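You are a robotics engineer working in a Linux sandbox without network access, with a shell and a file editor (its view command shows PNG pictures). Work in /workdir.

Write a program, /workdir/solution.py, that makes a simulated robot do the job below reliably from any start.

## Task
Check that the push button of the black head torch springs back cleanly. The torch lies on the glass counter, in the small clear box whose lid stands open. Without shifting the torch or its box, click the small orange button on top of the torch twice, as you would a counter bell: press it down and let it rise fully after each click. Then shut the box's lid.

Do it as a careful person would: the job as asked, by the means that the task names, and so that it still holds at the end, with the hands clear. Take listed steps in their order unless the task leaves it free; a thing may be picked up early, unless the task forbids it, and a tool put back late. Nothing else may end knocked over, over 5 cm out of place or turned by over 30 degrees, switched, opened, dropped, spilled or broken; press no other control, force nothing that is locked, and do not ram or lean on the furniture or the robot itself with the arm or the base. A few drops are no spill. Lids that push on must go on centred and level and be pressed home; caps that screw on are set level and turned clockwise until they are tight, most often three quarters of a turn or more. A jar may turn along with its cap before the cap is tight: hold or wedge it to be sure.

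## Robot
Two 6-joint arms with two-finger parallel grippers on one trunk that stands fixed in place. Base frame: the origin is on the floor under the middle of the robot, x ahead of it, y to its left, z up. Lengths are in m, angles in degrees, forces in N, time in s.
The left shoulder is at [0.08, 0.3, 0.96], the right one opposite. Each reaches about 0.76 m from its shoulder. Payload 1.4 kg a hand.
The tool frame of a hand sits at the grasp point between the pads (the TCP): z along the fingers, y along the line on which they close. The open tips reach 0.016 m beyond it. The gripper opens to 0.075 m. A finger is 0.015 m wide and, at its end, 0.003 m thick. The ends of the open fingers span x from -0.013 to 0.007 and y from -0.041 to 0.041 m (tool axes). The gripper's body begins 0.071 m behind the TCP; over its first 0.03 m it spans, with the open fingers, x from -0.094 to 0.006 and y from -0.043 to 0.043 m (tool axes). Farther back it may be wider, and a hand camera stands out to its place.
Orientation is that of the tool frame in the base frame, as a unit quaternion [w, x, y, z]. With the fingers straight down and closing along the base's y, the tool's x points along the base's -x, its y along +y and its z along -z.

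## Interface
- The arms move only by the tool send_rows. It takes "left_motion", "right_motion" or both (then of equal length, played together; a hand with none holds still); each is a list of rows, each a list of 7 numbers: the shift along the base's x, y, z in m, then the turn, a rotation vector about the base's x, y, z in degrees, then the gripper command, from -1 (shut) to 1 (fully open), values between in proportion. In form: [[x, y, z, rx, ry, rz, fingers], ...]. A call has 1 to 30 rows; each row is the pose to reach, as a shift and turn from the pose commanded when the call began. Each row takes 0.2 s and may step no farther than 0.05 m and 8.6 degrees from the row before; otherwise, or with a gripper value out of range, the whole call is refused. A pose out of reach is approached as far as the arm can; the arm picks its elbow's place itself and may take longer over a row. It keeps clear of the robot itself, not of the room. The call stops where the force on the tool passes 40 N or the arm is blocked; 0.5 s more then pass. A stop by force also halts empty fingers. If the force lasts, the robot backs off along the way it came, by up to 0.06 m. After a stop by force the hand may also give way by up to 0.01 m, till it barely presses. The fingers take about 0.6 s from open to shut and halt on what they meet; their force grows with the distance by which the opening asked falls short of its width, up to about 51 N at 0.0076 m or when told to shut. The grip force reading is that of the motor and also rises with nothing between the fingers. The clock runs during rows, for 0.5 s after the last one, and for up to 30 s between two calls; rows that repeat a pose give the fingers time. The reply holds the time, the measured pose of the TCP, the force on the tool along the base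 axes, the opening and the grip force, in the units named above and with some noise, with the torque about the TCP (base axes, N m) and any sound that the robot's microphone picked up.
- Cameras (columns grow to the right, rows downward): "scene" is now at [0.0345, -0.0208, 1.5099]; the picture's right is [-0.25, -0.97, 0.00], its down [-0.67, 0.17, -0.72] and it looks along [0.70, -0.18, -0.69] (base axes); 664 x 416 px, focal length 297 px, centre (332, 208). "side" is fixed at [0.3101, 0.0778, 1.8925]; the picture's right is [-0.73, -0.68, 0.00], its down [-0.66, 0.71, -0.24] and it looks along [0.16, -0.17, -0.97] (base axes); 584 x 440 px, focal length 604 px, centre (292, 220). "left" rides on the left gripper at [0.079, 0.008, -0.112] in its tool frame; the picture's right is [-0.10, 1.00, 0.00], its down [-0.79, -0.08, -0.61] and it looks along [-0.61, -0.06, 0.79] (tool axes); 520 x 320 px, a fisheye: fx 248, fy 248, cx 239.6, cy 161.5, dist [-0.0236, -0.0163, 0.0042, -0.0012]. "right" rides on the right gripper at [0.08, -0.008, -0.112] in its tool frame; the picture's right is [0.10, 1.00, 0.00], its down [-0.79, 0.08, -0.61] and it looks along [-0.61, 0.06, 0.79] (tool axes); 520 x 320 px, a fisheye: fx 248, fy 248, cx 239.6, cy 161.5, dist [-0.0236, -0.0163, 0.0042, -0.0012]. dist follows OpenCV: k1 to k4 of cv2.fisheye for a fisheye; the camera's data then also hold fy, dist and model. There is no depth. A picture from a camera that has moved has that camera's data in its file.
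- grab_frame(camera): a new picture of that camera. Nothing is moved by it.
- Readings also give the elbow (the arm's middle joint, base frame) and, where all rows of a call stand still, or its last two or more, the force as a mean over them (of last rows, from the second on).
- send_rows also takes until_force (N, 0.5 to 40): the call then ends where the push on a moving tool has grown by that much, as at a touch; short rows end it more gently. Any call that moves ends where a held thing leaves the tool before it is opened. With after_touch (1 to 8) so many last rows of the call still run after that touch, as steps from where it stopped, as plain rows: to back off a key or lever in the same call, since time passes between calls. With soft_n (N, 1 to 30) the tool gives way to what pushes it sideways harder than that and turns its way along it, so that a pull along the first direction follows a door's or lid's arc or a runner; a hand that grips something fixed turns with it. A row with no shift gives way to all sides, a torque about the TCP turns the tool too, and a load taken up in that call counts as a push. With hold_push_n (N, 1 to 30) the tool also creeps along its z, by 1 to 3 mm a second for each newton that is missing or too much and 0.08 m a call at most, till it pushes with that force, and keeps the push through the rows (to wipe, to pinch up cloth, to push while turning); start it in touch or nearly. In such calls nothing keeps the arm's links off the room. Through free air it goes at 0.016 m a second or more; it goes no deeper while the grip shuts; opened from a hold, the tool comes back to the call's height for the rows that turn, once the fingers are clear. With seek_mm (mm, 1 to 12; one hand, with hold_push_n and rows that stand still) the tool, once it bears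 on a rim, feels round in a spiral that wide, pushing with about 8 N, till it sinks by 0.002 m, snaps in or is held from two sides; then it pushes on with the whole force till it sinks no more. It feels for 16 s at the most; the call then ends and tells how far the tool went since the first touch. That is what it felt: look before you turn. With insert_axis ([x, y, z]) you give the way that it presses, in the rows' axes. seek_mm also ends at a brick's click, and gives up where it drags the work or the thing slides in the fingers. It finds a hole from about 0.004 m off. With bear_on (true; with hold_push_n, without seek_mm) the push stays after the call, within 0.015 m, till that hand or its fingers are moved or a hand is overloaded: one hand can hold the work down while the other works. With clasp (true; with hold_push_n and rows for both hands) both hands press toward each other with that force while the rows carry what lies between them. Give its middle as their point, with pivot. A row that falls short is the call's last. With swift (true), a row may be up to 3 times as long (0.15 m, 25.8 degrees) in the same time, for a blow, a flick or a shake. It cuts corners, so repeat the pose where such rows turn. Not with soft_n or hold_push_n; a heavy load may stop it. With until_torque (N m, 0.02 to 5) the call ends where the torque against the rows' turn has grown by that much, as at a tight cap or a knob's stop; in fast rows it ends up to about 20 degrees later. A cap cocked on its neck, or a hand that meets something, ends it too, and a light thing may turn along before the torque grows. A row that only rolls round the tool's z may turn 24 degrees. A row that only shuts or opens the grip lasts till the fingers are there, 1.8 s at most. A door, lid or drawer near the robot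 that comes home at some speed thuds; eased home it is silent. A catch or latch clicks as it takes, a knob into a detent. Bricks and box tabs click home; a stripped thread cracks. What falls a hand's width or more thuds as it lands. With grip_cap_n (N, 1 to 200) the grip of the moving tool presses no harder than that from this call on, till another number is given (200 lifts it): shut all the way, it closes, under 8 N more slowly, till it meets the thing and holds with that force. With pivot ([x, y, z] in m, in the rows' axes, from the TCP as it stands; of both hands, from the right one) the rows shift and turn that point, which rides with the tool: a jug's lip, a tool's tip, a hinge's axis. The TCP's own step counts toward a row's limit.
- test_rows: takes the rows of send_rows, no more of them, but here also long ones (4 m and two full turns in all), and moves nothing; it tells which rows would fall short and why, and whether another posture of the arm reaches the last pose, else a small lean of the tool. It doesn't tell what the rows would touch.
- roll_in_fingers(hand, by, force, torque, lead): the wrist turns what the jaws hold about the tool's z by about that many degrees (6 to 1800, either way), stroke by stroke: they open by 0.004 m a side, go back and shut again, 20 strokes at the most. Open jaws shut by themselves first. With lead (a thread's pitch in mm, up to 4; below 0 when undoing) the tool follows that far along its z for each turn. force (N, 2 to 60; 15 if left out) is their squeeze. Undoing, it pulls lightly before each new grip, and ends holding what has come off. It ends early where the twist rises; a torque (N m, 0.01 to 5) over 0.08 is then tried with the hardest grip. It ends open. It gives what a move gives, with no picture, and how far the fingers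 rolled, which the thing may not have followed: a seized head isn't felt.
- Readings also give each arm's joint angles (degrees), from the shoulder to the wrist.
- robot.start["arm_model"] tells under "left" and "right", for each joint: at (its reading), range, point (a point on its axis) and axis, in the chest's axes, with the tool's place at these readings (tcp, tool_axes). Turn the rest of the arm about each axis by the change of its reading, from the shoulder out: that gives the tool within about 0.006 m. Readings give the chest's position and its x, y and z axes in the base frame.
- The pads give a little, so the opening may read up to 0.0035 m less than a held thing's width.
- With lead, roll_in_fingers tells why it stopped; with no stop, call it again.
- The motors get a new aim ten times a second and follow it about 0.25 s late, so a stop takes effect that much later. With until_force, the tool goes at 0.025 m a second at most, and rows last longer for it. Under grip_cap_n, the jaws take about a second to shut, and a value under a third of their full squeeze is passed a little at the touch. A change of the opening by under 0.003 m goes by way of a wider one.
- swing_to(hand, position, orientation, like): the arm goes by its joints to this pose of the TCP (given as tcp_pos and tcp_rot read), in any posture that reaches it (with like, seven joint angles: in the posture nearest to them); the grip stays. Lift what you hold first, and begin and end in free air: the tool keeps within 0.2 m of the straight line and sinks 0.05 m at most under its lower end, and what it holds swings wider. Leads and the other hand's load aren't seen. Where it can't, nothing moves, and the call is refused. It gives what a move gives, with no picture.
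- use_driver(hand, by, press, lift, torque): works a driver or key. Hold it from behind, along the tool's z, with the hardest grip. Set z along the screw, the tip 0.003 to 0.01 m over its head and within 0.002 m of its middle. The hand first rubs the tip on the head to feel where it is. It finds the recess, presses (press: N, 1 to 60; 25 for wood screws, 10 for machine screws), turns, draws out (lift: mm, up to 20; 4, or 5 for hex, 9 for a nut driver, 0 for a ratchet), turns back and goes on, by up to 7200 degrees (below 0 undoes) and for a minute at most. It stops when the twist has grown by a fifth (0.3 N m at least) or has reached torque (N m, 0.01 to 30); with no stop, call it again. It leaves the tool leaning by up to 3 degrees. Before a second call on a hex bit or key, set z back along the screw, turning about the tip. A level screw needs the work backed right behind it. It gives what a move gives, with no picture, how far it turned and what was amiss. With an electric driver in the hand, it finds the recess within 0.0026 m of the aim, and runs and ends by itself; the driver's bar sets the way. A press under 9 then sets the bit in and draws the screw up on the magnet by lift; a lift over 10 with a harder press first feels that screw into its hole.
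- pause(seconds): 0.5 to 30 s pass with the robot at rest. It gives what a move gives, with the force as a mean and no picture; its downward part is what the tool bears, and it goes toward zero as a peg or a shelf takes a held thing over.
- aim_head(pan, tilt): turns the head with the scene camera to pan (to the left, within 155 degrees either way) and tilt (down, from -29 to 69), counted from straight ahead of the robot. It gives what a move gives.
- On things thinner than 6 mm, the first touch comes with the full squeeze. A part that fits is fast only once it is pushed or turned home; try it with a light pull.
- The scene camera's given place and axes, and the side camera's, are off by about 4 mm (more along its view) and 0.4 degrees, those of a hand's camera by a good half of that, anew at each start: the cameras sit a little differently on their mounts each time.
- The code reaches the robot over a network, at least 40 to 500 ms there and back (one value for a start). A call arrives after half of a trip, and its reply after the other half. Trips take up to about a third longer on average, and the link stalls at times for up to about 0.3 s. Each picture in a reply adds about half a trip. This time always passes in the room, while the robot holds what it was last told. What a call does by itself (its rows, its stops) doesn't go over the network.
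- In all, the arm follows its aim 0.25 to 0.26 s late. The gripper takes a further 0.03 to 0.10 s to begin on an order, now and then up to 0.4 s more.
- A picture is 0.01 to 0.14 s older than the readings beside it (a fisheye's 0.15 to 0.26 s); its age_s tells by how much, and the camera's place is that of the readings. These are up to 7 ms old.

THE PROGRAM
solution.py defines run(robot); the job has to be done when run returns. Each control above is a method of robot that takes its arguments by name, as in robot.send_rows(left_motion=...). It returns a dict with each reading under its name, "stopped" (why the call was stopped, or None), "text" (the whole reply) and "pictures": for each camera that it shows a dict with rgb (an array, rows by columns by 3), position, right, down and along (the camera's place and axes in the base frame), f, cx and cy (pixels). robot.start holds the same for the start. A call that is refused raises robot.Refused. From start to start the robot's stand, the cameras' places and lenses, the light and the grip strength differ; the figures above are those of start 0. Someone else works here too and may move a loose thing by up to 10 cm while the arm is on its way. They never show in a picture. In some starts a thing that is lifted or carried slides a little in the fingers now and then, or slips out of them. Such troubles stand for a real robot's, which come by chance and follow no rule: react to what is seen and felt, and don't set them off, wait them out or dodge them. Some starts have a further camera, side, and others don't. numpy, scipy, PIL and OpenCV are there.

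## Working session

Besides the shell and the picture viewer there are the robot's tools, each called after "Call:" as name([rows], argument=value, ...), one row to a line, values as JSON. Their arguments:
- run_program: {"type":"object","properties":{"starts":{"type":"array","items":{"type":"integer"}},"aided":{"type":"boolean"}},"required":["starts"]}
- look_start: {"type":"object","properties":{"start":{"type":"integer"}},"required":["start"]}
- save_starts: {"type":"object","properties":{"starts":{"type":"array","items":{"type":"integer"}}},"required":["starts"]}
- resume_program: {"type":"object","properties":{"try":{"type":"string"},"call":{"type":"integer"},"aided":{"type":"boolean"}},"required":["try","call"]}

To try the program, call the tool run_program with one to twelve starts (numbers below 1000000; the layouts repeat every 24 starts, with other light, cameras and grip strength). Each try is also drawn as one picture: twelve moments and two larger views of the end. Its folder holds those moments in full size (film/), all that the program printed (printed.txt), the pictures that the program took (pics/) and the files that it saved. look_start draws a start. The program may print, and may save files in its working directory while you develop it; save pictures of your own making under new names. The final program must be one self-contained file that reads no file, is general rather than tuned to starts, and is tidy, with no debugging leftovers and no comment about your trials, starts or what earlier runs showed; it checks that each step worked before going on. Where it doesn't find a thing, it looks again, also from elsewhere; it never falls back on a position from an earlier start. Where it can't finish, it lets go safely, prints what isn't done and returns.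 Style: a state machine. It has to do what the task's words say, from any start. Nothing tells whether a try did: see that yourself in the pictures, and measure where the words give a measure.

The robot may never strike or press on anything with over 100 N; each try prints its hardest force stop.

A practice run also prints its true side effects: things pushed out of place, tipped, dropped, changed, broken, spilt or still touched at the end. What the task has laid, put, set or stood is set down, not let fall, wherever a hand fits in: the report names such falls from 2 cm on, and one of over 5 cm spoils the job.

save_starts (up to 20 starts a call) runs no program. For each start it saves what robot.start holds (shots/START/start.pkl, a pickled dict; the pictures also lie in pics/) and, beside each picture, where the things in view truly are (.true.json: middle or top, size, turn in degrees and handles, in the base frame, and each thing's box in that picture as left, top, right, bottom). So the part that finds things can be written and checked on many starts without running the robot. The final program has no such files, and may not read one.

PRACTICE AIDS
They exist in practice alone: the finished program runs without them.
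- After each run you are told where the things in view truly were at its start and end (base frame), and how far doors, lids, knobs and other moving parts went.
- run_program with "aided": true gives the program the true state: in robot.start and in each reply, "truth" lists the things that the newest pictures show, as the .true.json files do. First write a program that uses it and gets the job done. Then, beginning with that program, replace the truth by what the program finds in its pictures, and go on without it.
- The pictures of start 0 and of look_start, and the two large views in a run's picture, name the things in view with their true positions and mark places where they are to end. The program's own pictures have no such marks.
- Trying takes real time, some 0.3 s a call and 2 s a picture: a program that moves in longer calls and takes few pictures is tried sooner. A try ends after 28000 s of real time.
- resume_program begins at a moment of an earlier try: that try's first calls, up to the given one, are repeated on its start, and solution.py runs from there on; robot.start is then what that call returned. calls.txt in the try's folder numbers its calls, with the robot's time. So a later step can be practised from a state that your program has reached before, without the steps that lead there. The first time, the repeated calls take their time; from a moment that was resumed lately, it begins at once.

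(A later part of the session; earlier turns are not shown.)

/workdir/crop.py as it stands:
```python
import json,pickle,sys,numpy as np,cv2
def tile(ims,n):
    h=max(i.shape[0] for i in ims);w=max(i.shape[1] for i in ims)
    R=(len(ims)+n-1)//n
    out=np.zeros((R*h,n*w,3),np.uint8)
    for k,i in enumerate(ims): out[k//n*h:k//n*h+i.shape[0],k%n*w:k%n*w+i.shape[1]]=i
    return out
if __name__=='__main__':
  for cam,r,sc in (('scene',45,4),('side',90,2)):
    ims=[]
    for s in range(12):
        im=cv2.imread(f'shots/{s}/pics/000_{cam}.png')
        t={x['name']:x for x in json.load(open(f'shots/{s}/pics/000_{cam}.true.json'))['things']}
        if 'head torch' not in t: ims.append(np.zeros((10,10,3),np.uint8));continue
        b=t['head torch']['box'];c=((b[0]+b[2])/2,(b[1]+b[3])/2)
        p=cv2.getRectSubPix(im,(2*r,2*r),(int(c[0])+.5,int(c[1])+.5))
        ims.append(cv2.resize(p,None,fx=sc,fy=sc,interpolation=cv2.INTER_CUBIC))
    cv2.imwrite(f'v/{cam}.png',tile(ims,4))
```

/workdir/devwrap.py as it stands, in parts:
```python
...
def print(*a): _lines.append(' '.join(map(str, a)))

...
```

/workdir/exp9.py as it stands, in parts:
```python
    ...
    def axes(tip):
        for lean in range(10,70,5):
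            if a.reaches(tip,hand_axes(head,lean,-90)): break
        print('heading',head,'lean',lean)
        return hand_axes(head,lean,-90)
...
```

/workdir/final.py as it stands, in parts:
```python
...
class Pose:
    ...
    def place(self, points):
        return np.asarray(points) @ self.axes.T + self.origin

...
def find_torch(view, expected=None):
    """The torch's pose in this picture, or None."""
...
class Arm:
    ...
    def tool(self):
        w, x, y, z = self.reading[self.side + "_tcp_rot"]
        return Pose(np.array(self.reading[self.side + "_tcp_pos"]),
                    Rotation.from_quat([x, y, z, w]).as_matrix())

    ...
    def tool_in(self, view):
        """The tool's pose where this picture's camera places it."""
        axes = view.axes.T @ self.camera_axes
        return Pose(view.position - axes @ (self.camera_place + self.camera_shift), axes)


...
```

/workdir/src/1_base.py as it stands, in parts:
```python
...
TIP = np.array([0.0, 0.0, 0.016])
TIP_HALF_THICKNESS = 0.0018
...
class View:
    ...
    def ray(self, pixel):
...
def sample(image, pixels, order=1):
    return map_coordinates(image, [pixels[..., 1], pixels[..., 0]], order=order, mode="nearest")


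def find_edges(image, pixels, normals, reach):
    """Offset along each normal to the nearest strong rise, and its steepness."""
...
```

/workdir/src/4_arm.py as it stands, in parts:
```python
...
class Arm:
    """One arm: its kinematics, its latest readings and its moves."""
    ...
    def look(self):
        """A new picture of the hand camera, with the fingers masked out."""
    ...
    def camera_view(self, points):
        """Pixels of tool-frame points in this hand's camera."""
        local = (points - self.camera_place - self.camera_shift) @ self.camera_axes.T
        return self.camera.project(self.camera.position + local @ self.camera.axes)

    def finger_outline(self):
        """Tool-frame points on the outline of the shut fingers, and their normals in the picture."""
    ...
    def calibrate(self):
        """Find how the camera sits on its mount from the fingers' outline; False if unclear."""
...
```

```bash
cd /workdir; for d in runs/017_start*; do echo == $d $(grep sight $d/log.txt | tail -1 | sed 's/.*glow....//'); grep TAP $d/log.txt | sed 's/  */ /g; s/\[ /[/g; s/edge //; s/TAP //'; done
```

```text
== runs/017_start0 [ 4. 2.9 -9.1] [0.546, -0.036, 0.923]
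9 4 None/None -0.0 glow 1.5 1.4 [-1. 0.1 6.9] [-3.5 1. -5.5] [-2.8 1.1 8.8] moved [1.6 0.8] [0.544, -0.03] [0.544, -0.03]
6 4 None/None 0.0003 glow 1.5 1.4 [0.6 0.7 12.5] [-1. 2.3 -8.4] [-0.3 2.3 8.4] moved [0.6 -1.4] [0.545, -0.032] [0.545, -0.032]
12 4 click/None 0.0007 glow 1.4 3.1 [-0.1 -0.7 16.5] [-1.1 0.7 -8.3] [-1.3 0.5 8. ] moved [0.4 -0.1] [0.545, -0.032] [0.545, -0.032]
9 3 None/None 0.0005 glow 1.4 3.1 [-0.5 -0.2 16. ] [-1.2 0.5 -8. ] [-3.2 1.3 11.6] moved [0.7 -0.8] [0.546, -0.033] [0.546, -0.033]
6 3 None/None 0.0003 glow 1.4 3.1 [-0.1 -0.3 15.1] [-1.3 0.9 -7.8] [-1.9 1. 12.3] moved [0.3 -0.9] [0.546, -0.034] [0.546, -0.034]
12 3 None/None 0.0 glow 1.4 3.1 [0. -0.1 15.9] [-1.4 2. -7.9] [-1.4 1.9 9.3] moved [-0.8 0.2] [0.546, -0.034] [0.546, -0.034]
9 5 None/None 0.0003 glow 1.4 3.1 [-0.3 -0.4 9.1] [-1.6 1.6 -8.1] [-2. 1.4 18.4] moved [0.4 -1.2] [0.546, -0.036] [0.546, -0.036]
16 4 None/None -0.0 glow 1.4 3.1 [0.1 0.7 9.8] [-1.7 2.4 -8.1] [0.5 1.6 8.3] moved [0.1 0.1] [0.546, -0.036] [0.546, -0.036]
== runs/017_start1 [ 2.3 2. -2.7] [0.599, 0.011, 0.923]
9 4 click/None 0.0015 glow 1.5 3.1 [0.2 0.3 8.1] [0.6 1.5 -7. ] [0.7 1.5 6.6] moved [-0.7 -1.3] [0.594, 0.02] [0.594, 0.019]
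6 4 click/None 0.0015 glow 1.5 1.4 [-0. -0.2 8.4] [-4.2 0.3 -6.2] [-2.8 0.6 12.1] moved [1.6 0.7] [0.595, 0.019] [0.595, 0.019]
12 4 click/None -0.0 glow 3.1 3.1 [-0.5 0.5 11.1] [-2.9 4.5 -9.1] [-2.5 4. 11.5] moved [-0.9 -3.1] [0.594, 0.015] [0.594, 0.015]
9 3 click/None 0.0014 glow 1.5 1.4 [0.1 0.6 9.9] [-2.6 1.6 -8.8] [-1.7 0.5 11. ] moved [-0.1 -0.4] [0.594, 0.015] [0.594, 0.015]
6 3 click/None 0.0015 glow 1.5 2.9 [0.6 -0.3 17.6] [-1. 1. -7.9] [-0.1 0.6 15.8] moved [0.7 -0.8] [0.595, 0.014] [0.595, 0.014]
12 3 click/None -0.0 glow 1.5 1.4 [-0.1 0.6 15.8] [-3. 1.8 -8.7] [-3.2 1.3 9.4] moved [1.7 -0.6] [0.596, 0.013] [0.596, 0.013]
9 5 click/None 0.0015 glow 1.5 3.0 [-0.2 0.4 9.3] [-1.6 1.2 -8.2] [-2. 1.4 4.9] moved [0.9 -1.5] [0.597, 0.012] [0.597, 0.012]
16 4 click/None -0.0 glow 1.5 1.4 [0.8 0.2 10. ] [-3.4 1.5 -8.6] [-2.7 1.4 8.4] moved [1.2 -0.6] [0.598, 0.011] [0.599, 0.011]
== runs/017_start10 [ 3.1 1.5 -5.3] [0.598, 0.017, 0.923]
9 4 click/None 0.0015 glow 1.5 3.2 [-0.3 -0.7 6.2] [-1.2 0.3 -5.1] [-2. 0.8 10.6] moved [1.1 -0.3] [0.594, 0.019] [0.595, 0.019]
6 4 click/None 0.0015 glow 1.5 1.4 [-0.1 0.3 12.2] [-0.8 0.5 -5. ] [-0.4 1.1 11.9] moved [-0.1 -0.8] [0.595, 0.019] [0.595, 0.019]
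12 4 click/None 0.0015 glow 1.5 3.2 [-0. -0.2 14.6] [-3.1 -0.6 -3.6] [-1.7 0.8 12.3] moved [0.7 0.8] [0.595, 0.019] [0.595, 0.019]
9 3 click/None 0.0015 glow 1.5 1.4 [-0.1 0.6 7.7] [-0.6 1. -5.1] [-0.6 1.8 8.1] moved [-0.4 -1.4] [0.596, 0.019] [0.596, 0.018]
6 3 click/None 0.0015 glow 1.5 3.2 [-0.5 -0.2 15.9] [-1.6 0.8 -5.8] [-2.4 1. 12.9] moved [1.3 0.1] [0.597, 0.018] [0.597, 0.018]
12 3 click/None 0.0015 glow 1.5 1.4 [0.9 -0.7 15.1] [1.3 0.5 -5.9] [-0.5 1. 7. ] moved [0.3 -1.7] [0.597, 0.017] [0.597, 0.017]
9 5 click/None 0.0015 glow 1.5 2.7 [-0.5 1. 7. ] [0. 1.5 -6. ] [-1.3 1.5 9.1] moved [-0.1 -0.1] [0.597, 0.017] [0.597, 0.017]
16 4 click/None 0.0015 glow 1.5 1.4 [-0.4 -0.6 6.8] [-0.6 0.6 -6.3] [-1.3 0.6 10.5] moved [0.3 -0.3] [0.598, 0.017] [0.598, 0.017]
== runs/017_start13 [ 6.9 0.1 -6.8] [0.494, 0.018, 0.923]
9 4 click/None -0.0 glow 2.9 1.3 [0.3 0.6 13.8] [-2.6 3.4 -12.1] [-0.6 2.2 13.3] moved [-0.4 -1.5] [0.493, 0.019] [0.494, 0.019]
6 4 click/None 0.0015 glow 1.3 1.3 [0.2 0.2 17.9] [-2.4 2.4 -11.9] [-0.1 0.9 15.5] moved [0.4 0.7] [0.494, 0.019] [0.494, 0.019]
12 4 None/None -0.0 glow 1.3 1.3 [-0.1 0.9 15.5] [-2.7 4. -12.2] [-0.1 2.4 14.1] moved [-0.7 -0.6] [0.493, 0.019] [0.493, 0.019]
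9 3 None/None -0.0 glow 1.3 1.3 [-0.8 -0.3 12.8] [-4. 2.1 -8.9] [-2.9 1.6 15.5] moved [0.4 -0.7] [0.493, 0.019] [0.494, 0.019]
6 3 None/None -0.0 glow 1.3 1.3 [0.3 -0.3 17.3] [-3. 2.7 -11.7] [0.7 0.7 18.8] moved [-0.6 -1.3] [0.493, 0.018] [0.493, 0.018]
12 3 click/None 0.0012 glow 2.7 1.3 [0.1 0.9 9.6] [-2.7 2.9 -11.4] [-1. 2. 15.1] moved [1.2 0.6] [0.493, 0.018] [0.494, 0.018]
9 5 click/None 0.0015 glow 1.3 1.3 [-0.2 0.9 12.8] [-2.5 2.8 -12. ] [0.6 1. 15.6] moved [0.1 0.1] [0.494, 0.018] [0.494, 0.018]
16 4 click/None 0.0015 glow 2.9 1.3 [0.6 1. 15.6] [-1.8 3.5 -12. ] [-0.7 2. 15.1] moved [-0. -0.3] [0.494, 0.018] [0.494, 0.018]
== runs/017_start16 [ 5.7 -0.1 -10.6] [0.494, -0.032, 0.923]
9 4 click/None 0.0015 glow 3.1 1.3 [0.3 -0.1 9.9] [-1.1 1.3 -10.5] [-0.5 0.8 13.7] moved [-0.6 -0.4] [0.494, -0.03] [0.494, -0.03]
6 4 None/None -0.0 glow 1.4 1.3 [-0.5 0.8 13.7] [-2.6 2.5 -7.7] [-1.4 1.3 12.8] moved [0.4 -0.2] [0.494, -0.03] [0.494, -0.03]
12 4 click/None 0.0015 glow 1.4 1.3 [0. -0.7 9.8] [-2. 1.5 -10.2] [-0. 0.2 10.7] moved [0.6 -0.4] [0.494, -0.031] [0.494, -0.031]
9 3 None/None 0.0015 glow 1.4 1.3 [-0. 0.2 10.7] [-2. 1.5 -10.1] [0.7 -0. 11.5] moved [-0.4 -0.4] [0.494, -0.031] [0.494, -0.031]
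6 3 click/None 0.0015 glow 3.2 1.3 [0.7 -0. 11.5] [-1.6 1.2 -10. ] [0.6 0.4 15.7] moved [0.5 0.9] [0.495, -0.031] [0.495, -0.031]
12 3 click/None 0.0015 glow 1.4 1.3 [0.6 0.4 15.7] [-1.8 1.6 -10.2] [0.1 0.2 12.6] moved [0.4 0.2] [0.495, -0.031] [0.495, -0.031]
9 5 None/None 0.0015 glow 1.4 1.3 [0.1 0.2 12.6] [-1.7 1.7 -10.4] [-1. 1.1 11.4] moved [-0.5 -1. ] [0.495, -0.031] [0.495, -0.031]
16 4 None/None 0.0009 glow 1.4 1.3 [0.5 0.5 17.1] [-2.4 2.7 -10.3] [-0.4 1.3 18.3] moved [-0.4 -0.4] [0.494, -0.032] [0.494, -0.032]
== runs/017_start3 [ 2.6 2.2 -4.7] [0.545, -0.039, 0.923]
9 4 click/None 0.0015 glow 1.4 2.8 [0.2 -0.2 9.1] [-1.4 1.6 -10.3] [-0.3 0.4 13.8] moved [0.4 -0.3] [0.543, -0.031] [0.543, -0.031]
6 4 click/None 0.0009 glow 1.4 1.3 [-0.3 0.4 13.8] [-1.9 2.3 -10.1] [-1.5 2.3 6.4] moved [-0. -1.] [0.543, -0.032] [0.544, -0.032]
12 4 None/None -0.0 glow 1.4 1.3 [0.7 -0.3 14.5] [-2.1 3.1 -11. ] [0.1 2.1 15.2] moved [0.5 -1.2] [0.543, -0.035] [0.543, -0.035]
9 3 None/None -0.0 glow 1.4 1.3 [0.7 -0.7 13.7] [-2.9 1.5 -9.9] [-1.4 0.9 8.1] moved [1.1 -1. ] [0.544, -0.036] [0.544, -0.036]
6 3 None/None -0.0 glow 1.3 1.3 [0.8 0.4 13.4] [-2.3 2.7 -11. ] [-0.2 1.9 14. ] moved [-0.7 -1.2] [0.545, -0.038] [0.544, -0.038]
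12 3 None/None -0.0 glow 1.3 1.2 [-0.5 0.2 12.6] [-2.7 1.5 -10.7] [-2. 0.9 7.8] moved [0.3 -0.4] [0.544, -0.038] [0.544, -0.038]
9 5 None/None -0.0 glow 1.2 1.3 [1.1 0.2 17.9] [-2.4 2.4 -11.2] [-0.8 1.9 11.7] moved [0.4 -1.2] [0.545, -0.039] [0.545, -0.039]
16 4 None/None -0.0 glow 1.2 1.3 [-0.2 -0.6 16.7] [-2.7 1. -11. ] [-0.7 0.4 15.9] moved [0.2 -0.4] [0.545, -0.039] [0.545, -0.039]
== runs/017_start4 [ 2.6 -4.2 -7.2] [0.6, 0.016, 0.923]
9 4 None/None 0.0003 glow 1.5 1.4 [-0.1 -0.4 11.6] [-1.3 0.8 -8.6] [-2.4 0.5 14.2] moved [1.5 -0.1] [0.595, 0.019] [0.595, 0.019]
6 4 click/None 0.001 glow 3.0 3.0 [0.1 -0.5 13.1] [-1.4 0.6 -8.7] [-2.9 -0.1 9. ] moved [1.9 -0.5] [0.596, 0.018] [0.596, 0.018]
12 4 click/None 0.0007 glow 1.5 1.4 [0.1 -0.5 16.2] [-2.1 1.1 -8.4] [-0.5 0.6 12.3] moved [0.2 -0.8] [0.596, 0.018] [0.597, 0.018]
9 3 None/None 0.0 glow 1.5 1.4 [-0.5 0.6 12.3] [-3. 1.5 -7.6] [-2.1 1.2 6.7] moved [1.3 0.2] [0.597, 0.018] [0.597, 0.018]
6 3 click/None 0.0008 glow 1.8 1.6 [0.7 0.3 13. ] [-1.9 1.2 -8.5] [-0.5 0.8 14.6] moved [1. 0.3] [0.597, 0.017] [0.598, 0.017]
12 3 None/None 0.0 glow 1.6 1.6 [-0.5 0.8 14.6] [-2.3 1.6 -7.9] [-1.8 1.3 7.4] moved [0.1 -0.1] [0.598, 0.017] [0.598, 0.017]
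9 5 click/None 0.0008 glow 1.4 1.4 [0.5 0.1 16.9] [-1.8 0.6 -8.4] [-1.2 1. 13.7] moved [1.2 -0.4] [0.598, 0.017] [0.599, 0.016]
16 4 None/None 0.0015 glow 1.4 1.4 [0.6 0.2 16.9] [-0.8 1.2 -8.8] [-0.4 1.2 10.9] moved [0.9 -0.4] [0.599, 0.016] [0.6, 0.016]
== runs/017_start5 [ 6.1 2.1 -11.1] [0.545, 0.019, 0.923]
9 4 click/None 0.0015 glow 3.2 1.3 [-0.3 -0.6 6.9] [-3.4 1. -8.4] [-2. 0.6 11.1] moved [1.1 1.5] [0.544, 0.02] [0.544, 0.02]
6 4 click/None 0.0015 glow 1.4 1.3 [0.4 -0.5 13.5] [-2.6 0.9 -8.2] [-1.4 0.5 15.9] moved [0.7 0.4] [0.544, 0.02] [0.544, 0.02]
12 4 click/None 0.0015 glow 3.0 1.3 [0.4 0.1 5.8] [-2.1 1.2 -8.4] [-1.4 1.2 12. ] moved [0.4 -0.2] [0.544, 0.02] [0.544, 0.02]
9 3 None/None -0.0 glow 3.2 1.3 [-0.3 0.5 16.6] [-3.6 3.2 -9.5] [-2.5 2.5 10.4] moved [0.1 -1. ] [0.545, 0.019] [0.545, 0.019]
6 3 click/None 0.0015 glow 1.4 1.3 [0.1 0.1 15.8] [-1.6 1.5 -8.6] [-0.9 1.2 12.9] moved [0.5 0.7] [0.545, 0.019] [0.545, 0.019]
12 3 None/None 0.0015 glow 1.4 1.3 [0.1 0.7 15.4] [-2.4 2.1 -8.9] [-1.8 1.8 11.3] moved [-0.5 -0.7] [0.545, 0.019] [0.545, 0.019]
9 5 click/None 0.0015 glow 3.2 3.1 [-0.1 -1.1 10.4] [-2.4 0.2 -8.5] [-1.7 -0.1 13.7] moved [0.3 -0.1] [0.545, 0.019] [0.545, 0.019]
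16 4 click/None 0.0015 glow 1.4 1.3 [-0.5 -0.1 17.5] [-2.4 1.5 -8.7] [-0.7 0.8 18.3] moved [-0.4 -0.2] [0.545, 0.019] [0.545, 0.019]
== runs/017_start6 [ 1.7 -0.5 -5.8] [0.602, 0.01, 0.923]
9 4 None/None 0.0001 glow 1.5 1.4 [0.9 0.1 8.2] [-1. 1. -8.7] [-0.6 0.5 7.3] moved [1.7 -0.7] [0.595, 0.019] [0.595, 0.019]
6 4 None/None 0.0001 glow 1.4 1.4 [-0.6 0.5 7.3] [-1.4 1.2 -8.7] [-2. 1.1 12.8] moved [1.1 -0.7] [0.596, 0.017] [0.596, 0.017]
12 4 click/None -0.0 glow 2.9 2.7 [0.3 0.2 11.7] [-1.7 1.6 -9. ] [-3.4 2.5 7.5] moved [2. -2.2] [0.596, 0.016] [0.598, 0.015]
9 3 None/None -0.0 glow 1.5 1.4 [0.4 -0.1 5.7] [-1.7 1.7 -9. ] [-1.6 1.8 12.7] moved [2.1 -0.9] [0.599, 0.013] [0.599, 0.013]
6 3 None/None -0.0 glow 1.3 1.4 [0.1 1. 15.6] [-1.5 2. -9.3] [-2.5 2.6 10.4] moved [0.6 -2.5] [0.601, 0.012] [0.6, 0.012]
12 3 None/None -0.0 glow 1.2 1.3 [-0.2 -0.6 5.4] [-1.9 0.9 -9.1] [-1.5 0.8 4.6] moved [0.6 -1.8] [0.602, 0.01] [0.601, 0.01]
9 5 None/None -0.0 glow 1.2 1.2 [-0.8 0.8 11.9] [-1.8 1.1 -9.3] [-2.5 1.3 4.4] moved [0.8 -1.2] [0.602, 0.01] [0.602, 0.01]
16 4 None/None -0.0 glow 1.2 1.2 [0.4 0.5 13.9] [-1.9 1. -9.2] [-0.9 0.8 9.2] moved [0.6 -0.2] [0.602, 0.01] [0.602, 0.01]
== runs/017_start7 [ 5.2 2.6 -5.1] [0.544, 0.02, 0.923]
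9 4 click/None 0.0015 glow 2.8 2.9 [-0.5 0.5 5.3] [-1.1 1.3 -7.9] [-0.7 0.8 13.8] moved [0.6 0.3] [0.544, 0.02] [0.544, 0.02]
6 4 None/None 0.0015 glow 3.0 2.8 [-0.7 0.8 13.8] [-0.5 1.3 -7.8] [-2.2 2. 9.7] moved [0.1 0.6] [0.544, 0.02] [0.544, 0.02]
12 4 click/None 0.0015 glow 1.3 1.2 [0.4 -0.3 13.5] [-1.7 1.1 -7.9] [-0.7 0.3 10.1] moved [-0.1 -0.7] [0.544, 0.02] [0.544, 0.02]
9 3 click/None 0.0015 glow 3.0 2.6 [-0.7 0.3 10.1] [-2.8 2.3 -8.6] [-2.8 1.7 8.5] moved [0.1 0.3] [0.544, 0.02] [0.544, 0.02]
6 3 click/None 0.0015 glow 1.3 1.2 [-0.2 -0.1 6.7] [-0.1 -0. -7.7] [0.3 -0.4 15. ] moved [0.2 0.4] [0.544, 0.02] [0.544, 0.02]
12 3 None/None 0.0013 glow 1.3 1.2 [0.3 -0.4 15. ] [-1.3 0.6 -7.3] [-1.2 0.4 14. ] moved [-0.4 -0.3] [0.544, 0.02] [0.544, 0.02]
9 5 click/None 0.0015 glow 3.1 1.2 [-0.2 -0.2 15.5] [-1.3 1.2 -7.9] [0.1 0.4 9. ] moved [0.2 -0.1] [0.544, 0.02] [0.544, 0.02]
16 4 None/None 0.0015 glow 2.9 2.9 [0.1 0.4 9. ] [-0.9 2.3 -8. ] [-0.6 2. 12.9] moved [-0.3 -0.6] [0.544, 0.02] [0.544, 0.02]
== runs/017_start8 [ 0.6 1.2 -5.5] [0.599, 0.014, 0.923]
9 4 click/None 0.0015 glow 1.4 2.8 [-0.9 -0.4 7.4] [-1. 0.7 -8.2] [-3.4 0.2 12.1] moved [1.7 0.6] [0.594, 0.02] [0.594, 0.02]
6 4 click/None 0.0015 glow 1.4 1.4 [0.5 0.7 10.4] [-1.8 0.6 -5.7] [-1.3 1.6 14.3] moved [0.5 -0.5] [0.595, 0.019] [0.595, 0.019]
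12 4 click/None -0.0 glow 1.4 2.7 [-0.7 0.3 5.8] [-2.7 3.3 -9.1] [-1.2 3.6 6. ] moved [0.2 -3.7] [0.596, 0.017] [0.597, 0.017]
9 3 None/None 0.0002 glow 1.4 2.7 [-0.3 -0.2 17.9] [-3.5 1. -7.8] [-2.5 1.2 11.4] moved [0.4 -0.6] [0.597, 0.016] [0.597, 0.016]
6 3 click/None 0.0014 glow 1.4 1.4 [-0.1 -0.3 11.5] [-1.1 0.2 -7.8] [-1.1 0. 13.3] moved [0.2 -0.1] [0.597, 0.016] [0.597, 0.016]
12 3 None/None -0.0 glow 1.4 1.4 [-1.1 0. 13.3] [-3.4 2. -8.1] [-1.9 1.6 11. ] moved [-0.2 -0.5] [0.597, 0.016] [0.597, 0.016]
9 5 click/None 0.0015 glow 1.4 2.3 [0.3 -0.6 16.1] [-2.4 0.5 -8.7] [-1.1 0.3 12.3] moved [0.4 -1.3] [0.598, 0.015] [0.598, 0.015]
16 4 None/None -0.0 glow 1.4 1.7 [-1.1 0.3 12.3] [-3.1 2.1 -8.5] [-3.1 2.5 13. ] moved [0.7 -1.1] [0.599, 0.014] [0.599, 0.014]
== runs/017_start9 [ 3.4 0.3 -5.6] [0.491, 0.064, 0.923]
9 4 click/None 0.0015 glow 3.0 1.2 [-0.7 -0. 16.2] [-3.2 1.9 -10. ] [-2.5 0.7 13.5] moved [0.4 0.3] [0.494, 0.07] [0.494, 0.07]
6 4 click/None 0.0015 glow 1.3 1.2 [0.5 -0.5 16.2] [-1.4 1.2 -9.2] [-1.2 0.7 13.4] moved [-0.1 -0.6] [0.494, 0.07] [0.494, 0.07]
12 4 click/None 0.0015 glow 3.1 1.2 [0.1 0.2 14.6] [-2.8 2.5 -10.1] [-1.7 1.5 13.3] moved [0.1 -0.7] [0.494, 0.07] [0.494, 0.07]
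9 3 None/None 0.0004 glow 3.0 1.2 [0.4 -0.6 9. ] [-2.5 1.4 -8.6] [-2.1 0.5 13.2] moved [-0.3 -0.5] [0.494, 0.07] [0.494, 0.07]
6 3 click/None 0.0008 glow 1.3 1.2 [0.7 0.1 7.9] [-1.2 2.1 -8.8] [0.1 1. 18.6] moved [0.1 0.3] [0.494, 0.07] [0.494, 0.07]
12 3 click/None 0.0011 glow 1.3 1.2 [0.1 -0.3 10.9] [-1.1 1.5 -9.4] [-0.7 0.6 13.8] moved [-0.3 0.2] [0.494, 0.07] [0.494, 0.07]
16 4 click/None 0.0015 glow 3.1 1.3 [-1. -0.2 14.8] [-2.5 0.2 -7.6] [-2.1 -0.1 15.5] moved [0.7 1.5] [0.491, 0.064] [0.491, 0.064]
```

```bash
cd /workdir; sed -i 's/^FINGER_PROFILE = .*/FINGER_PROFILE = ((-0.050, -0.012, 0.016), (0.0225, 0.0069, TIP_HALF_THICKNESS))/' src/1_base.py
cat > t_cal.py <<'E'
import pickle,sys,glob
exec(open('src/1_base.py').read()+open('src/2_torch.py').read()+open('src/4_arm.py').read())
from crop import tile
class Fake:
    def grab_frame(s,camera): return s.o
def load(run):
    log=pickle.load(open(run+'/log.pkl','rb'));r=Fake();r.start=log[0][2];a=Arm(r,'left')
    pics=[];b=None
    for n,k,o in log:
        t={x['name']:x for x in o.get('truth',[])}
        if n=='send_rows': b=t.get('torch button',{}).get('now')
        if n=='grab_frame' and k['camera']=='left': pics.append((o,b))
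    return r,a,pics
if __name__=='__main__':
    tiles=[]
    for run in sys.argv[1:]:
        r,a,pics=load(run)
        for o,b in pics[:3]: r.o=o; v=a.look()
        ok=a.calibrate(); print(run,ok,(a.camera_shift*1e3).round(1))
        im=np.clip((np.mean([o['pictures']['left']['rgb'] for o,b in pics[:3]],axis=0)/255)**.6*255,0,255).astype(np.uint8)[130:320,140:340,::-1]
        im=cv2.resize(im,None,fx=3.5,fy=3.5,interpolation=cv2.INTER_CUBIC)
        for p in (a.camera_view(a.finger_outline()[0])-(140,130)+.5)*3.5-.5: cv2.circle(im,tuple(np.round(p).astype(int).tolist()),1,(0,255,0),-1)
        tiles.append(im)
    cv2.imwrite('v/l.png',tile(tiles,2))
E
python3 t_cal.py runs/017_start{1,16,13,10}
```

```text
runs/017_start1 True [0.6 1.8 1. ]
runs/017_start16 True [ 4.1 -0.3 -7.3]
runs/017_start13 True [ 5.  -0.1 -3. ]
runs/017_start10 True [ 1.8  1.3 -2.3]
```

View /workdir/v/l.png

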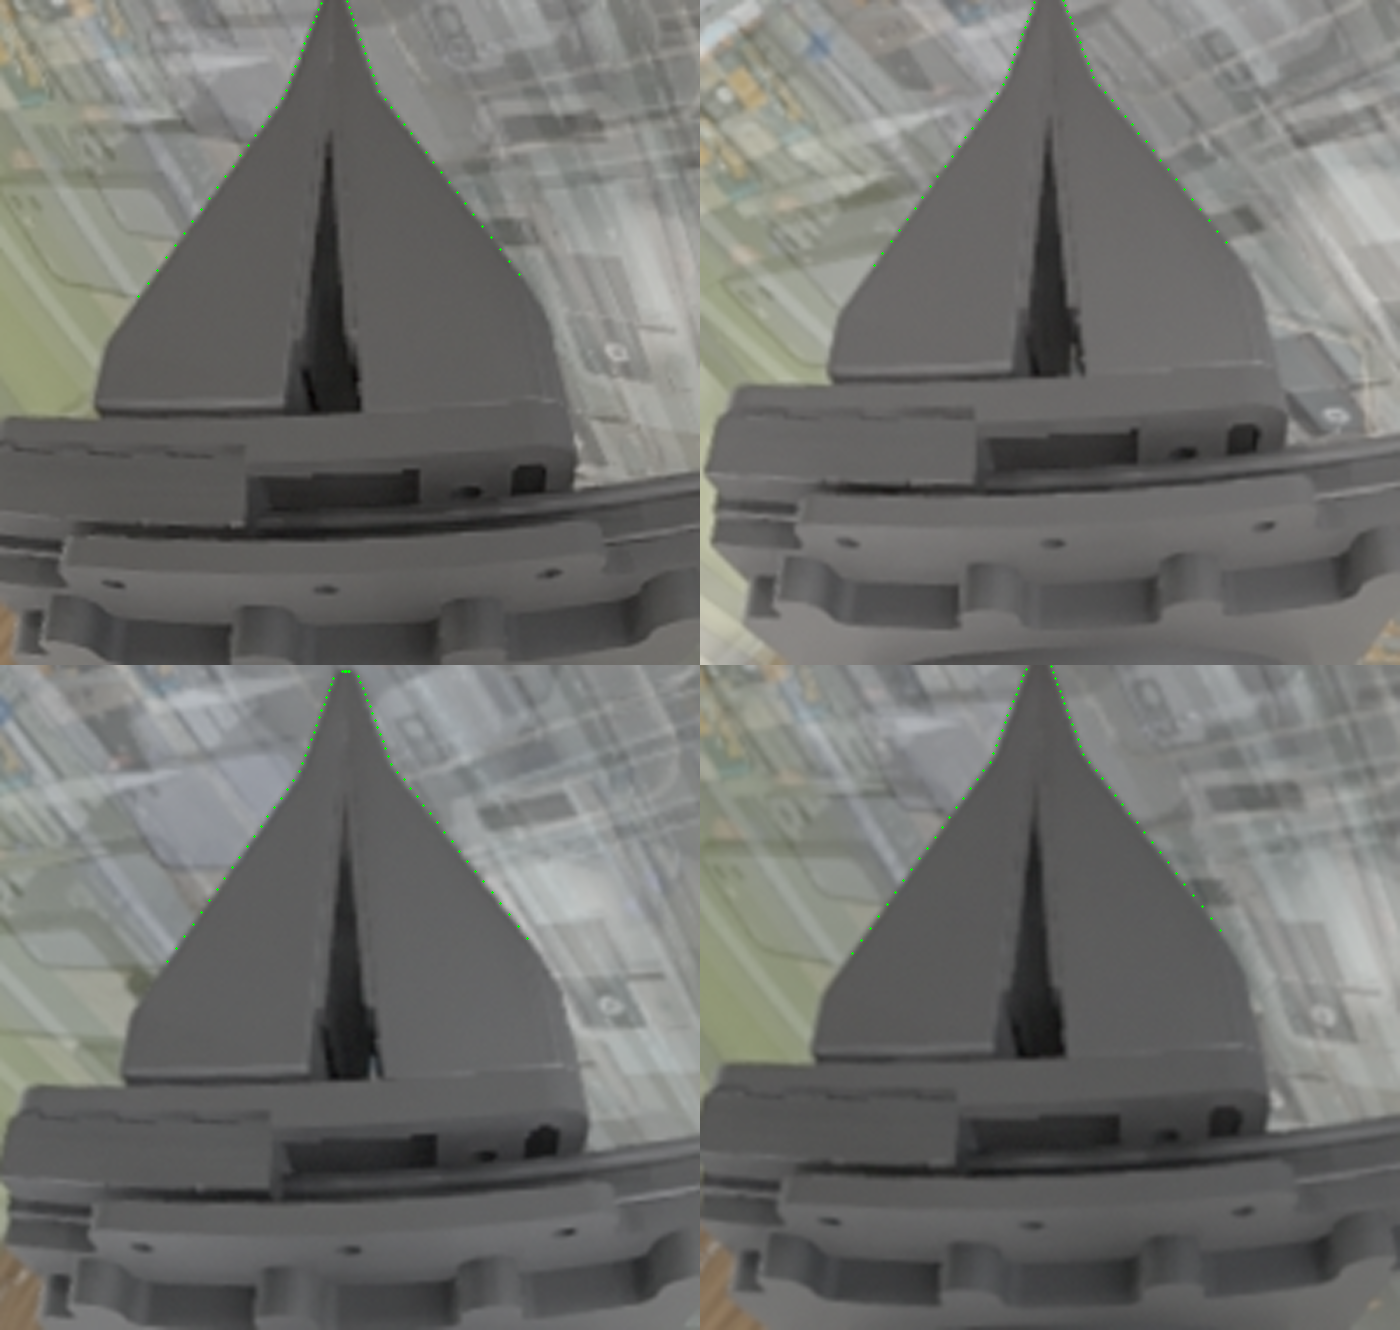

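```bash
cd /workdir; cat > t_holes.py <<'E'
from t_cal import *
from scipy.ndimage import gaussian_laplace
def holes(grey):
    blob=gaussian_laplace(np.log(grey+5),1.3)
    best=None
    return blob
tiles=[];res=[]
for s in range(40):
  for side in ('left','right'):
    r=Fake(); r.start=pickle.load(open(f'shots/{s}/start.pkl','rb')); a=Arm(r,side)
    if s<6:
        im=np.clip((a.camera.rgb/255)**.6*255,0,255).astype(np.uint8)[240:320,130:370,::-1]
        tiles.append(cv2.resize(im,None,fx=2.5,fy=2.5,interpolation=cv2.INTER_CUBIC))
    if s<2: print(side,a.camera_place,a.camera_axes.round(4),a.camera.focal,a.camera.centre)
cv2.imwrite('v/l.png',tile(tiles,2))
E
python3 t_holes.py
```

```text
left [ 0.07968922  0.00734237 -0.11193971] [[-9.700e-02  9.953e-01 -3.000e-04]
 [-7.880e-01 -7.700e-02 -6.109e-01]
 [-6.081e-01 -5.900e-02  7.916e-01]] [248. 248.] [239.6 161.5]
right [ 0.08017514 -0.00725087 -0.11255568] [[ 0.0979  0.9952 -0.0017]
 [-0.7874  0.0765 -0.6116]
 [-0.6085  0.0612  0.7911]] [248. 248.] [239.6 161.5]
left [ 0.07895124  0.00841092 -0.11206073] [[-0.0973  0.9952  0.0025]
 [-0.787  -0.0755 -0.6124]
 [-0.6093 -0.0616  0.7905]] [248. 248.] [239.6 161.5]
right [ 0.07912701 -0.00842701 -0.11242936] [[ 0.0985  0.9951  0.0011]
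 [-0.787   0.0786 -0.6119]
 [-0.609   0.0595  0.7909]] [248. 248.] [239.6 161.5]
```

View /workdir/v/l.png

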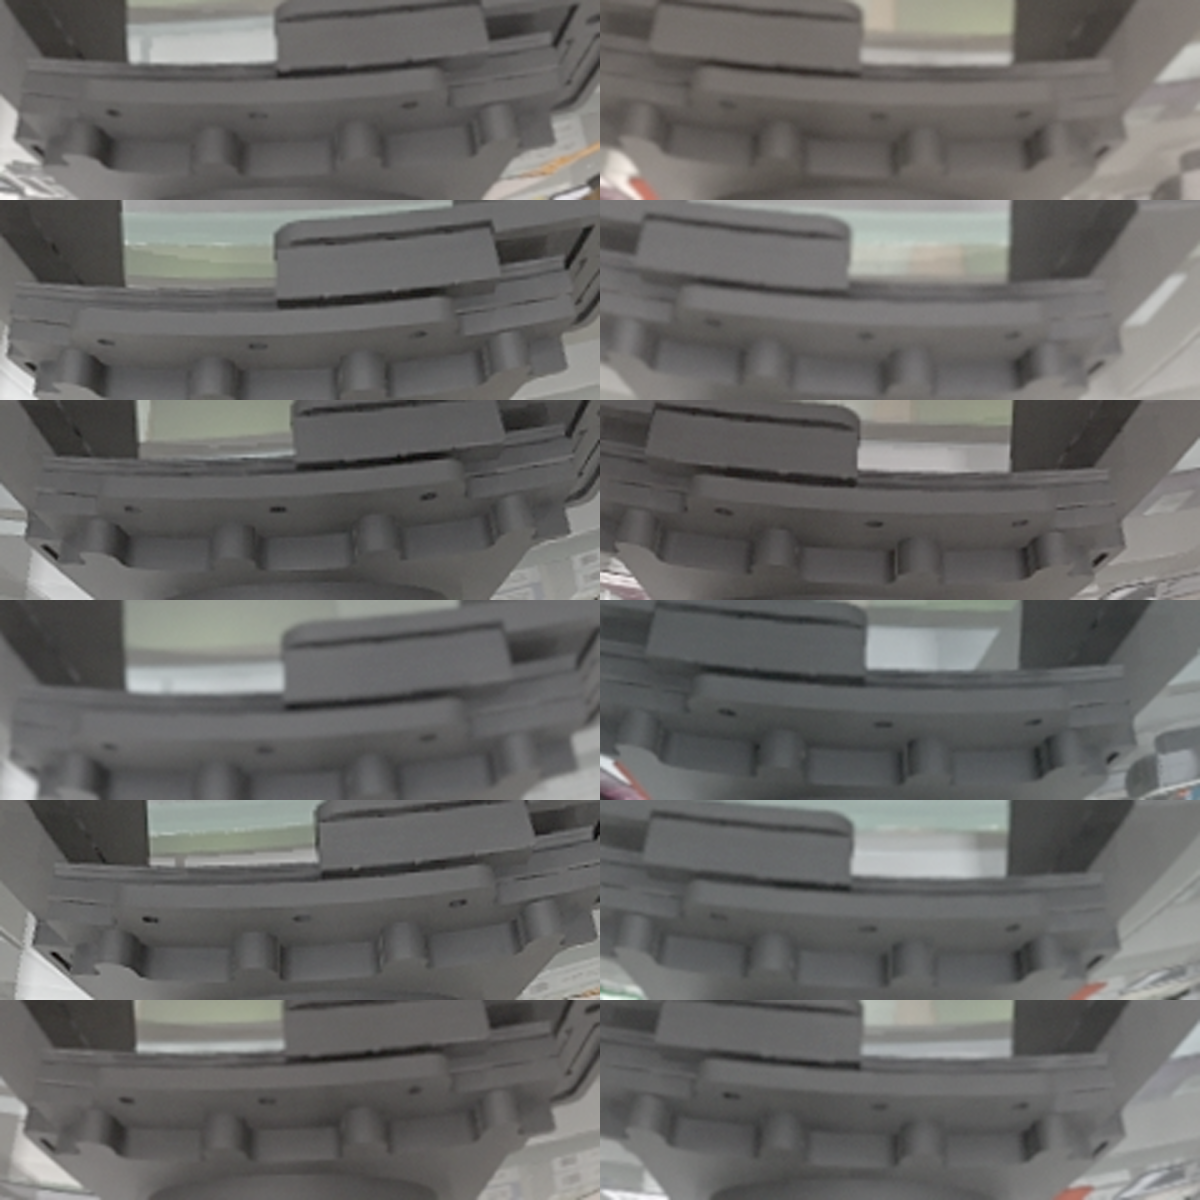

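```bash
cd /workdir; cat > t_holes.py <<'E'
from t_cal import *
import time
from scipy.ndimage import minimum_filter
HOLES=np.array([(0.0,y,-0.08) for y in (-0.02,0,0.02)])
def hole_map(grey):
    y,x=np.mgrid[-4:5,-6:7]
    ring=np.abs(np.hypot(x/5.5,y/3.5)-1)<0.15
    smooth=gaussian_filter(grey,(0.5,1.0))
    return np.clip(minimum_filter(smooth,footprint=ring)-smooth,0,None)
def centroid(m,p):
    for _ in range(3):
        patch=p+np.mgrid[-2:3,-3:4].reshape(2,-1).T[:,::-1]
        w=sample(m,patch); w=np.clip(w-w.max()*.3,0,None)+1e-9; p=w@patch/w.sum()
    return p
def find(a,grey,H):
    m=hole_map(grey)
    g=np.mgrid[-10:10.1:.5,-8:8.1:.4,-10:10.1:.4].reshape(3,-1).T*1e-3
    a.camera_shift=np.zeros(3)
    px=a.camera_view(H[None]-g[:,None])
    sc=np.sqrt(sample(m,px,order=0)).sum(axis=1)
    i=sc.argmax()
    return np.array([centroid(m,p) for p in px[i]]),sample(m,px[i])
if __name__=='__main__':
    r=Fake(); r.start=pickle.load(open(f'shots/0/start.pkl','rb')); a=Arm(r,'left')
    H=[]
    for p in ((175.5,285.5),(233,286.5),(293.5,281.5)):
        d=a.camera.ray(p)@a.tool.axes; H.append(a.camera_place+d*(0.006-a.camera_place[0])/d[0])
    H=np.array(H);print(H)
    H[:,2]=H[:,2].mean(); H[:,1]=np.array([-1,0,1])*(H[2,1]-H[0,1])/2
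    out={}
    for s in range(40):
      for side in ('left','right'):
        r=Fake(); r.start=pickle.load(open(f'shots/{s}/start.pkl','rb')); a=Arm(r,side)
        px,v=find(a,a.camera.grey,H)
        f=least_squares(lambda m:(a.camera_view(H-m*1e-3)-px).ravel(),np.zeros(3))
        out[s,side]=(px,f.x)
        if s<12 or np.abs(f.fun).max()>1: print(s,side,f.x.round(1),f.fun.round(1),v.round(1))
    for side in ('left','right'):
        X=np.array([v[1] for k,v in out.items() if k[1]==side]); print(side,X.mean(0),X.std(0))
E
python3 t_holes.py
```

```text
[[ 0.006      -0.0209676  -0.07996878]
 [ 0.006      -0.0019096  -0.08004784]
 [ 0.006       0.0171683  -0.07977741]]
0 left [-0.4  2.2 -0. ] [-0.5  0.2  0.9 -0.  -0.4 -0.1] [12.   4.7  8.4]
0 right [-0.  -0.5  0.6] [ 0.  -0.  -0.1 -0.2  0.   0.2] [3.2 5.3 7.1]
1 left [-2.2  0.7  5.6] [-0.4 -0.1  0.7 -0.1 -0.3  0.2] [9.8 6.9 9. ]
1 right [1.6 2.3 3.2] [ 0.   0.  -0.1 -0.1  0.   0.1] [5.3 9.  8.5]
2 left [-1.1 -1.2 -0.2] [ 0.2 -0.1 -0.4 -0.1  0.2  0.1] [ 8.5 16.7 14.8]
2 right [ 1.1 -0.5  1.3] [ 0.1  0.  -0.1 -0.1  0.1  0.1] [ 7.6 11.   9.6]
3 left [-3.   1.   6.2] [ 0.   0.  -0.   0.1 -0.  -0.1] [4.9 9.7 9.1]
3 right [-2.4 -0.3  2.2] [-0.1  0.   0.3 -0.1 -0.1  0.1] [11.   8.4  9.8]
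4 left [-2.  -4.6  1.8] [-0.5  0.   1.  -0.2 -0.5  0.2] [19.   9.3  6.8]
4 right [2.7 1.6 1.8] [ 0.2 -0.2 -0.3 -0.1  0.2  0.3] [4.  9.2 8.8]
5 left [ 1.8  1.2 -2.6] [-0.1  0.1  0.2 -0.1 -0.1 -0.1] [15.1  7.7 11.1]
5 right [ 0.1  0.4 -1. ] [ 0.1  0.  -0.2 -0.1  0.1  0.1] [11.6  7.8 10.1]
6 left [-3.3 -1.1  3.6] [ 0.   0.2 -0.1 -0.   0.  -0.2] [12.5 11.3  7.7]
6 right [-0.2  0.3  1.5] [ 0.1 -0.  -0.1  0.   0.1 -0. ] [ 8.3 19.4 19.2]
7 left [1.1 1.5 2.7] [-0.1  0.   0.1  0.  -0.1 -0. ] [ 9.1  3.9 15.3]
7 right [-1.7  0.2  2.5] [-0.3 -0.   0.5 -0.1 -0.3  0.1] [4.5 3.7 7.4]
8 left [-3.6 -0.   3.1] [-0.2 -0.2  0.3 -0.  -0.1  0.2] [11.6 14.1  6.6]
8 right [-0.3 -0.5  3.6] [ 0.1  0.1 -0.2  0.   0.1 -0.2] [ 7.7  5.4 10. ]
9 left [ 0.3 -0.6  1.7] [ 0.   0.2 -0.1 -0.2  0.   0. ] [10.4  9.5  6.2]
9 right [-0.3 -0.5  2.2] [-0.1 -0.1  0.3  0.  -0.2  0. ] [18.4 13.4 13.6]
10 left [0.3 0.8 1.1] [-0.1  0.2  0.2 -0.  -0.1 -0.2] [11.8  8.4  7.1]
10 right [3.2 1.2 0.3] [ 0.2  0.  -0.4 -0.1  0.2  0. ] [13.4 10.7 16.4]
11 left [ 3.4 -3.2  0.3] [ 0. -0. -0.  0.  0. -0.] [6.7 5.7 7.8]
11 right [-1.2  2.   2.6] [ 0.  -0.2  0.  -0.   0.   0.3] [15.7 15.1  6.9]
21 right [-1.9  2.1  5.8] [ 0.6  0.1 -1.2 -0.   0.6 -0.1] [7.7 4.  6.3]
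left [-0.38793803 -0.32005674  2.00928785] [1.80030612 1.63516215 2.2123565 ]
right [-0.03604908  0.59762999  2.03752678] [1.76731076 1.28056928 2.01232051]
```

```bash
cd /workdir; cat > t_lab.py <<'E'
from t_holes import *
np.set_printoptions(precision=1,suppress=True,linewidth=200)
H=np.array([(0.0062,y,-0.082) for y in (-0.0191,0,0.0191)])
def edge(a,v,exp):
    p=find_torch(v,exp)
    if p is None: return None,None
    tool=a.tool_in(v); lower=-np.sign(tool.axes[2,1])*np.array([0,TIP_HALF_THICKNESS,0])
    return p,(tool.place(TIP+lower)-p.origin)@p.axes*1e3
rows=[]
for run in sorted(glob.glob('runs/016*')+glob.glob('runs/017*')):
    r,a,pics=load(run)
    vs=[]
    for o,b in pics[:3]: r.o=o; vs.append(a.look())
    a.calibrate(); old=a.camera_shift.copy()
    blend=np.mean([v.grey for v in vs],axis=0)
    px,_=find(a,blend,H); new=least_squares(lambda m:(a.camera_view(H-m*1e-3)-px).ravel(),np.zeros(3)).x*1e-3
    a.camera_shift=new
    pts,nr=a.finger_outline(); off,st=find_edges(blend,a.camera_view(pts),nr,3)
    offs=np.array([np.median(off[s]) for s in (slice(0,16),slice(22,32),slice(32,38),slice(38,48),slice(54,70))])
    E=[];Eo=[];p=None;n=0
    for o,b in pics[2:]:
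        r.o=o;a.camera_shift=new;v=a.look(); p,e=edge(a,v,p)
        if b is not None and b>.0013 and e is not None:
            a.camera_shift=old; E.append(e);Eo.append(edge(a,v,p)[1])
            if len(E)>2: break
    lean=np.degrees(np.arccos(-a.tool_in(v).axes[2,2]))
    if E: print(run[5:],'lean%.0f'%lean,'old',old*1e3,'new',new*1e3,'offs',offs,'z old',np.array(Eo)[:,2],'z new',np.array(E)[:,2])
    else: print(run[5:],'lean%.0f'%lean,'old',old*1e3,'new',new*1e3,'offs',offs)
E
python3 t_lab.py
```

```text
016_start12 lean17 old [ 3.5 -0.5 -4.9] new [ 1.5 -1.3 -1.8] offs [-1.1 -1.4 -0.2  0.6  0.9] z old [-5.3 -5.3 -5.5] z new [-2.5 -2.6 -2.7]
016_start16 lean17 old [ 3.8 -0.4 -6.9] new [ 0.3 -1.3 -2.1] offs [-1.6 -1.9 -1.   0.4  0.4] z old [-6.9 -7.  -6.8] z new [-2.8 -2.9 -2.7]
016_start17 lean16 old [ 0.4  2.2 -2.9] new [-0.8  1.1 -1. ] offs [-1.5 -2.2  0.1  1.5  1.3] z old [-4.1 -4.1 -4.2] z new [-2.6 -2.5 -2.6]
016_start2 lean20 old [ 0.5 -0.3 -3.5] new [-0.4 -1.4 -2.5] offs [-1.6 -2.3 -0.3  1.3  1.1] z old [-3.8 -3.7 -3.9] z new [-3.2 -3.1 -3.3]
017_start0 lean29 old [ 2.1  2.7 -5.3] new [ 0.3  1.9 -2.3] offs [-0.9 -1.3  0.   0.6  0.9]
017_start1 lean31 old [0.6 1.8 1. ] new [-0.9  0.7  3.1] offs [-1.7 -2.1 -0.1  1.3  1.2] z old [-2.5 -2.9 -5.6] z new [-1.  -1.3 -4.2]
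017_start10 lean31 old [ 1.8  1.3 -2.3] new [ 1.2  0.8 -1.2] offs [-0.7 -0.7  0.7  0.3  0.8] z old [-2.4 -2.4 -1. ] z new [-1.7 -1.7 -0.2]
017_start13 lean16 old [ 5.  -0.1 -3. ] new [ 0.9 -1.2  2. ] offs [-2.1 -2.  -1.2  0.3  0.2] z old [-8.2 -8.4 -8.3] z new [-3.6 -3.7 -3.6]
017_start16 lean16 old [ 4.1 -0.3 -7.3] new [ 0.3 -1.3 -2.1] offs [-1.7 -2.  -1.1  0.3  0.4] z old [-7.4 -7.1 -7. ] z new [-2.9 -2.5 -2.3]
017_start3 lean30 old [ 1.   2.  -1.1] new [-2.8  0.9  4.1] offs [-1.8 -2.  -0.5  0.5  0.6] z old [-7.1] z new [-2.7]
017_start4 lean34 old [ 1.6 -4.3 -4.8] new [-1.3 -4.8 -0.5] offs [-0.9 -1.2  0.   0.1  0.2] z old [-6.8] z new [-3.5]
017_start5 lean19 old [ 4.8  1.9 -8.2] new [ 2.3  1.  -4.8] offs [-1.4 -1.6 -0.6  0.3  0.6] z old [-5.7 -5.5 -5.7] z new [-2.7 -2.6 -2.7]
017_start6 lean33 old [ 0.5 -0.6 -3.1] new [-2.7 -1.2  1.4] offs [-1.2 -0.9 -0.3 -0.4 -0.1]
017_start7 lean19 old [ 3.7  2.4 -2. ] new [1.8 1.3 0.4] offs [-1.9 -2.  -0.4  0.9  0.9] z old [-5.  -4.8 -4.9] z new [-2.9 -2.7 -2.9]
017_start8 lean29 old [-1.4  0.9 -1.3] new [-3.1 -0.3  0.9] offs [-1.9 -2.4  0.1  1.3  1.1] z old [-4.7 -2.2 -4.3] z new [-3.2 -0.7 -2.8]
017_start9 lean16 old [ 2.8  0.2 -3.7] new [ 0.5 -0.7 -0.3] offs [-1.4 -1.8  0.   0.8  1. ] z old [-6.3 -5.6 -6.4] z new [-3.2 -2.6 -3.4]
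```

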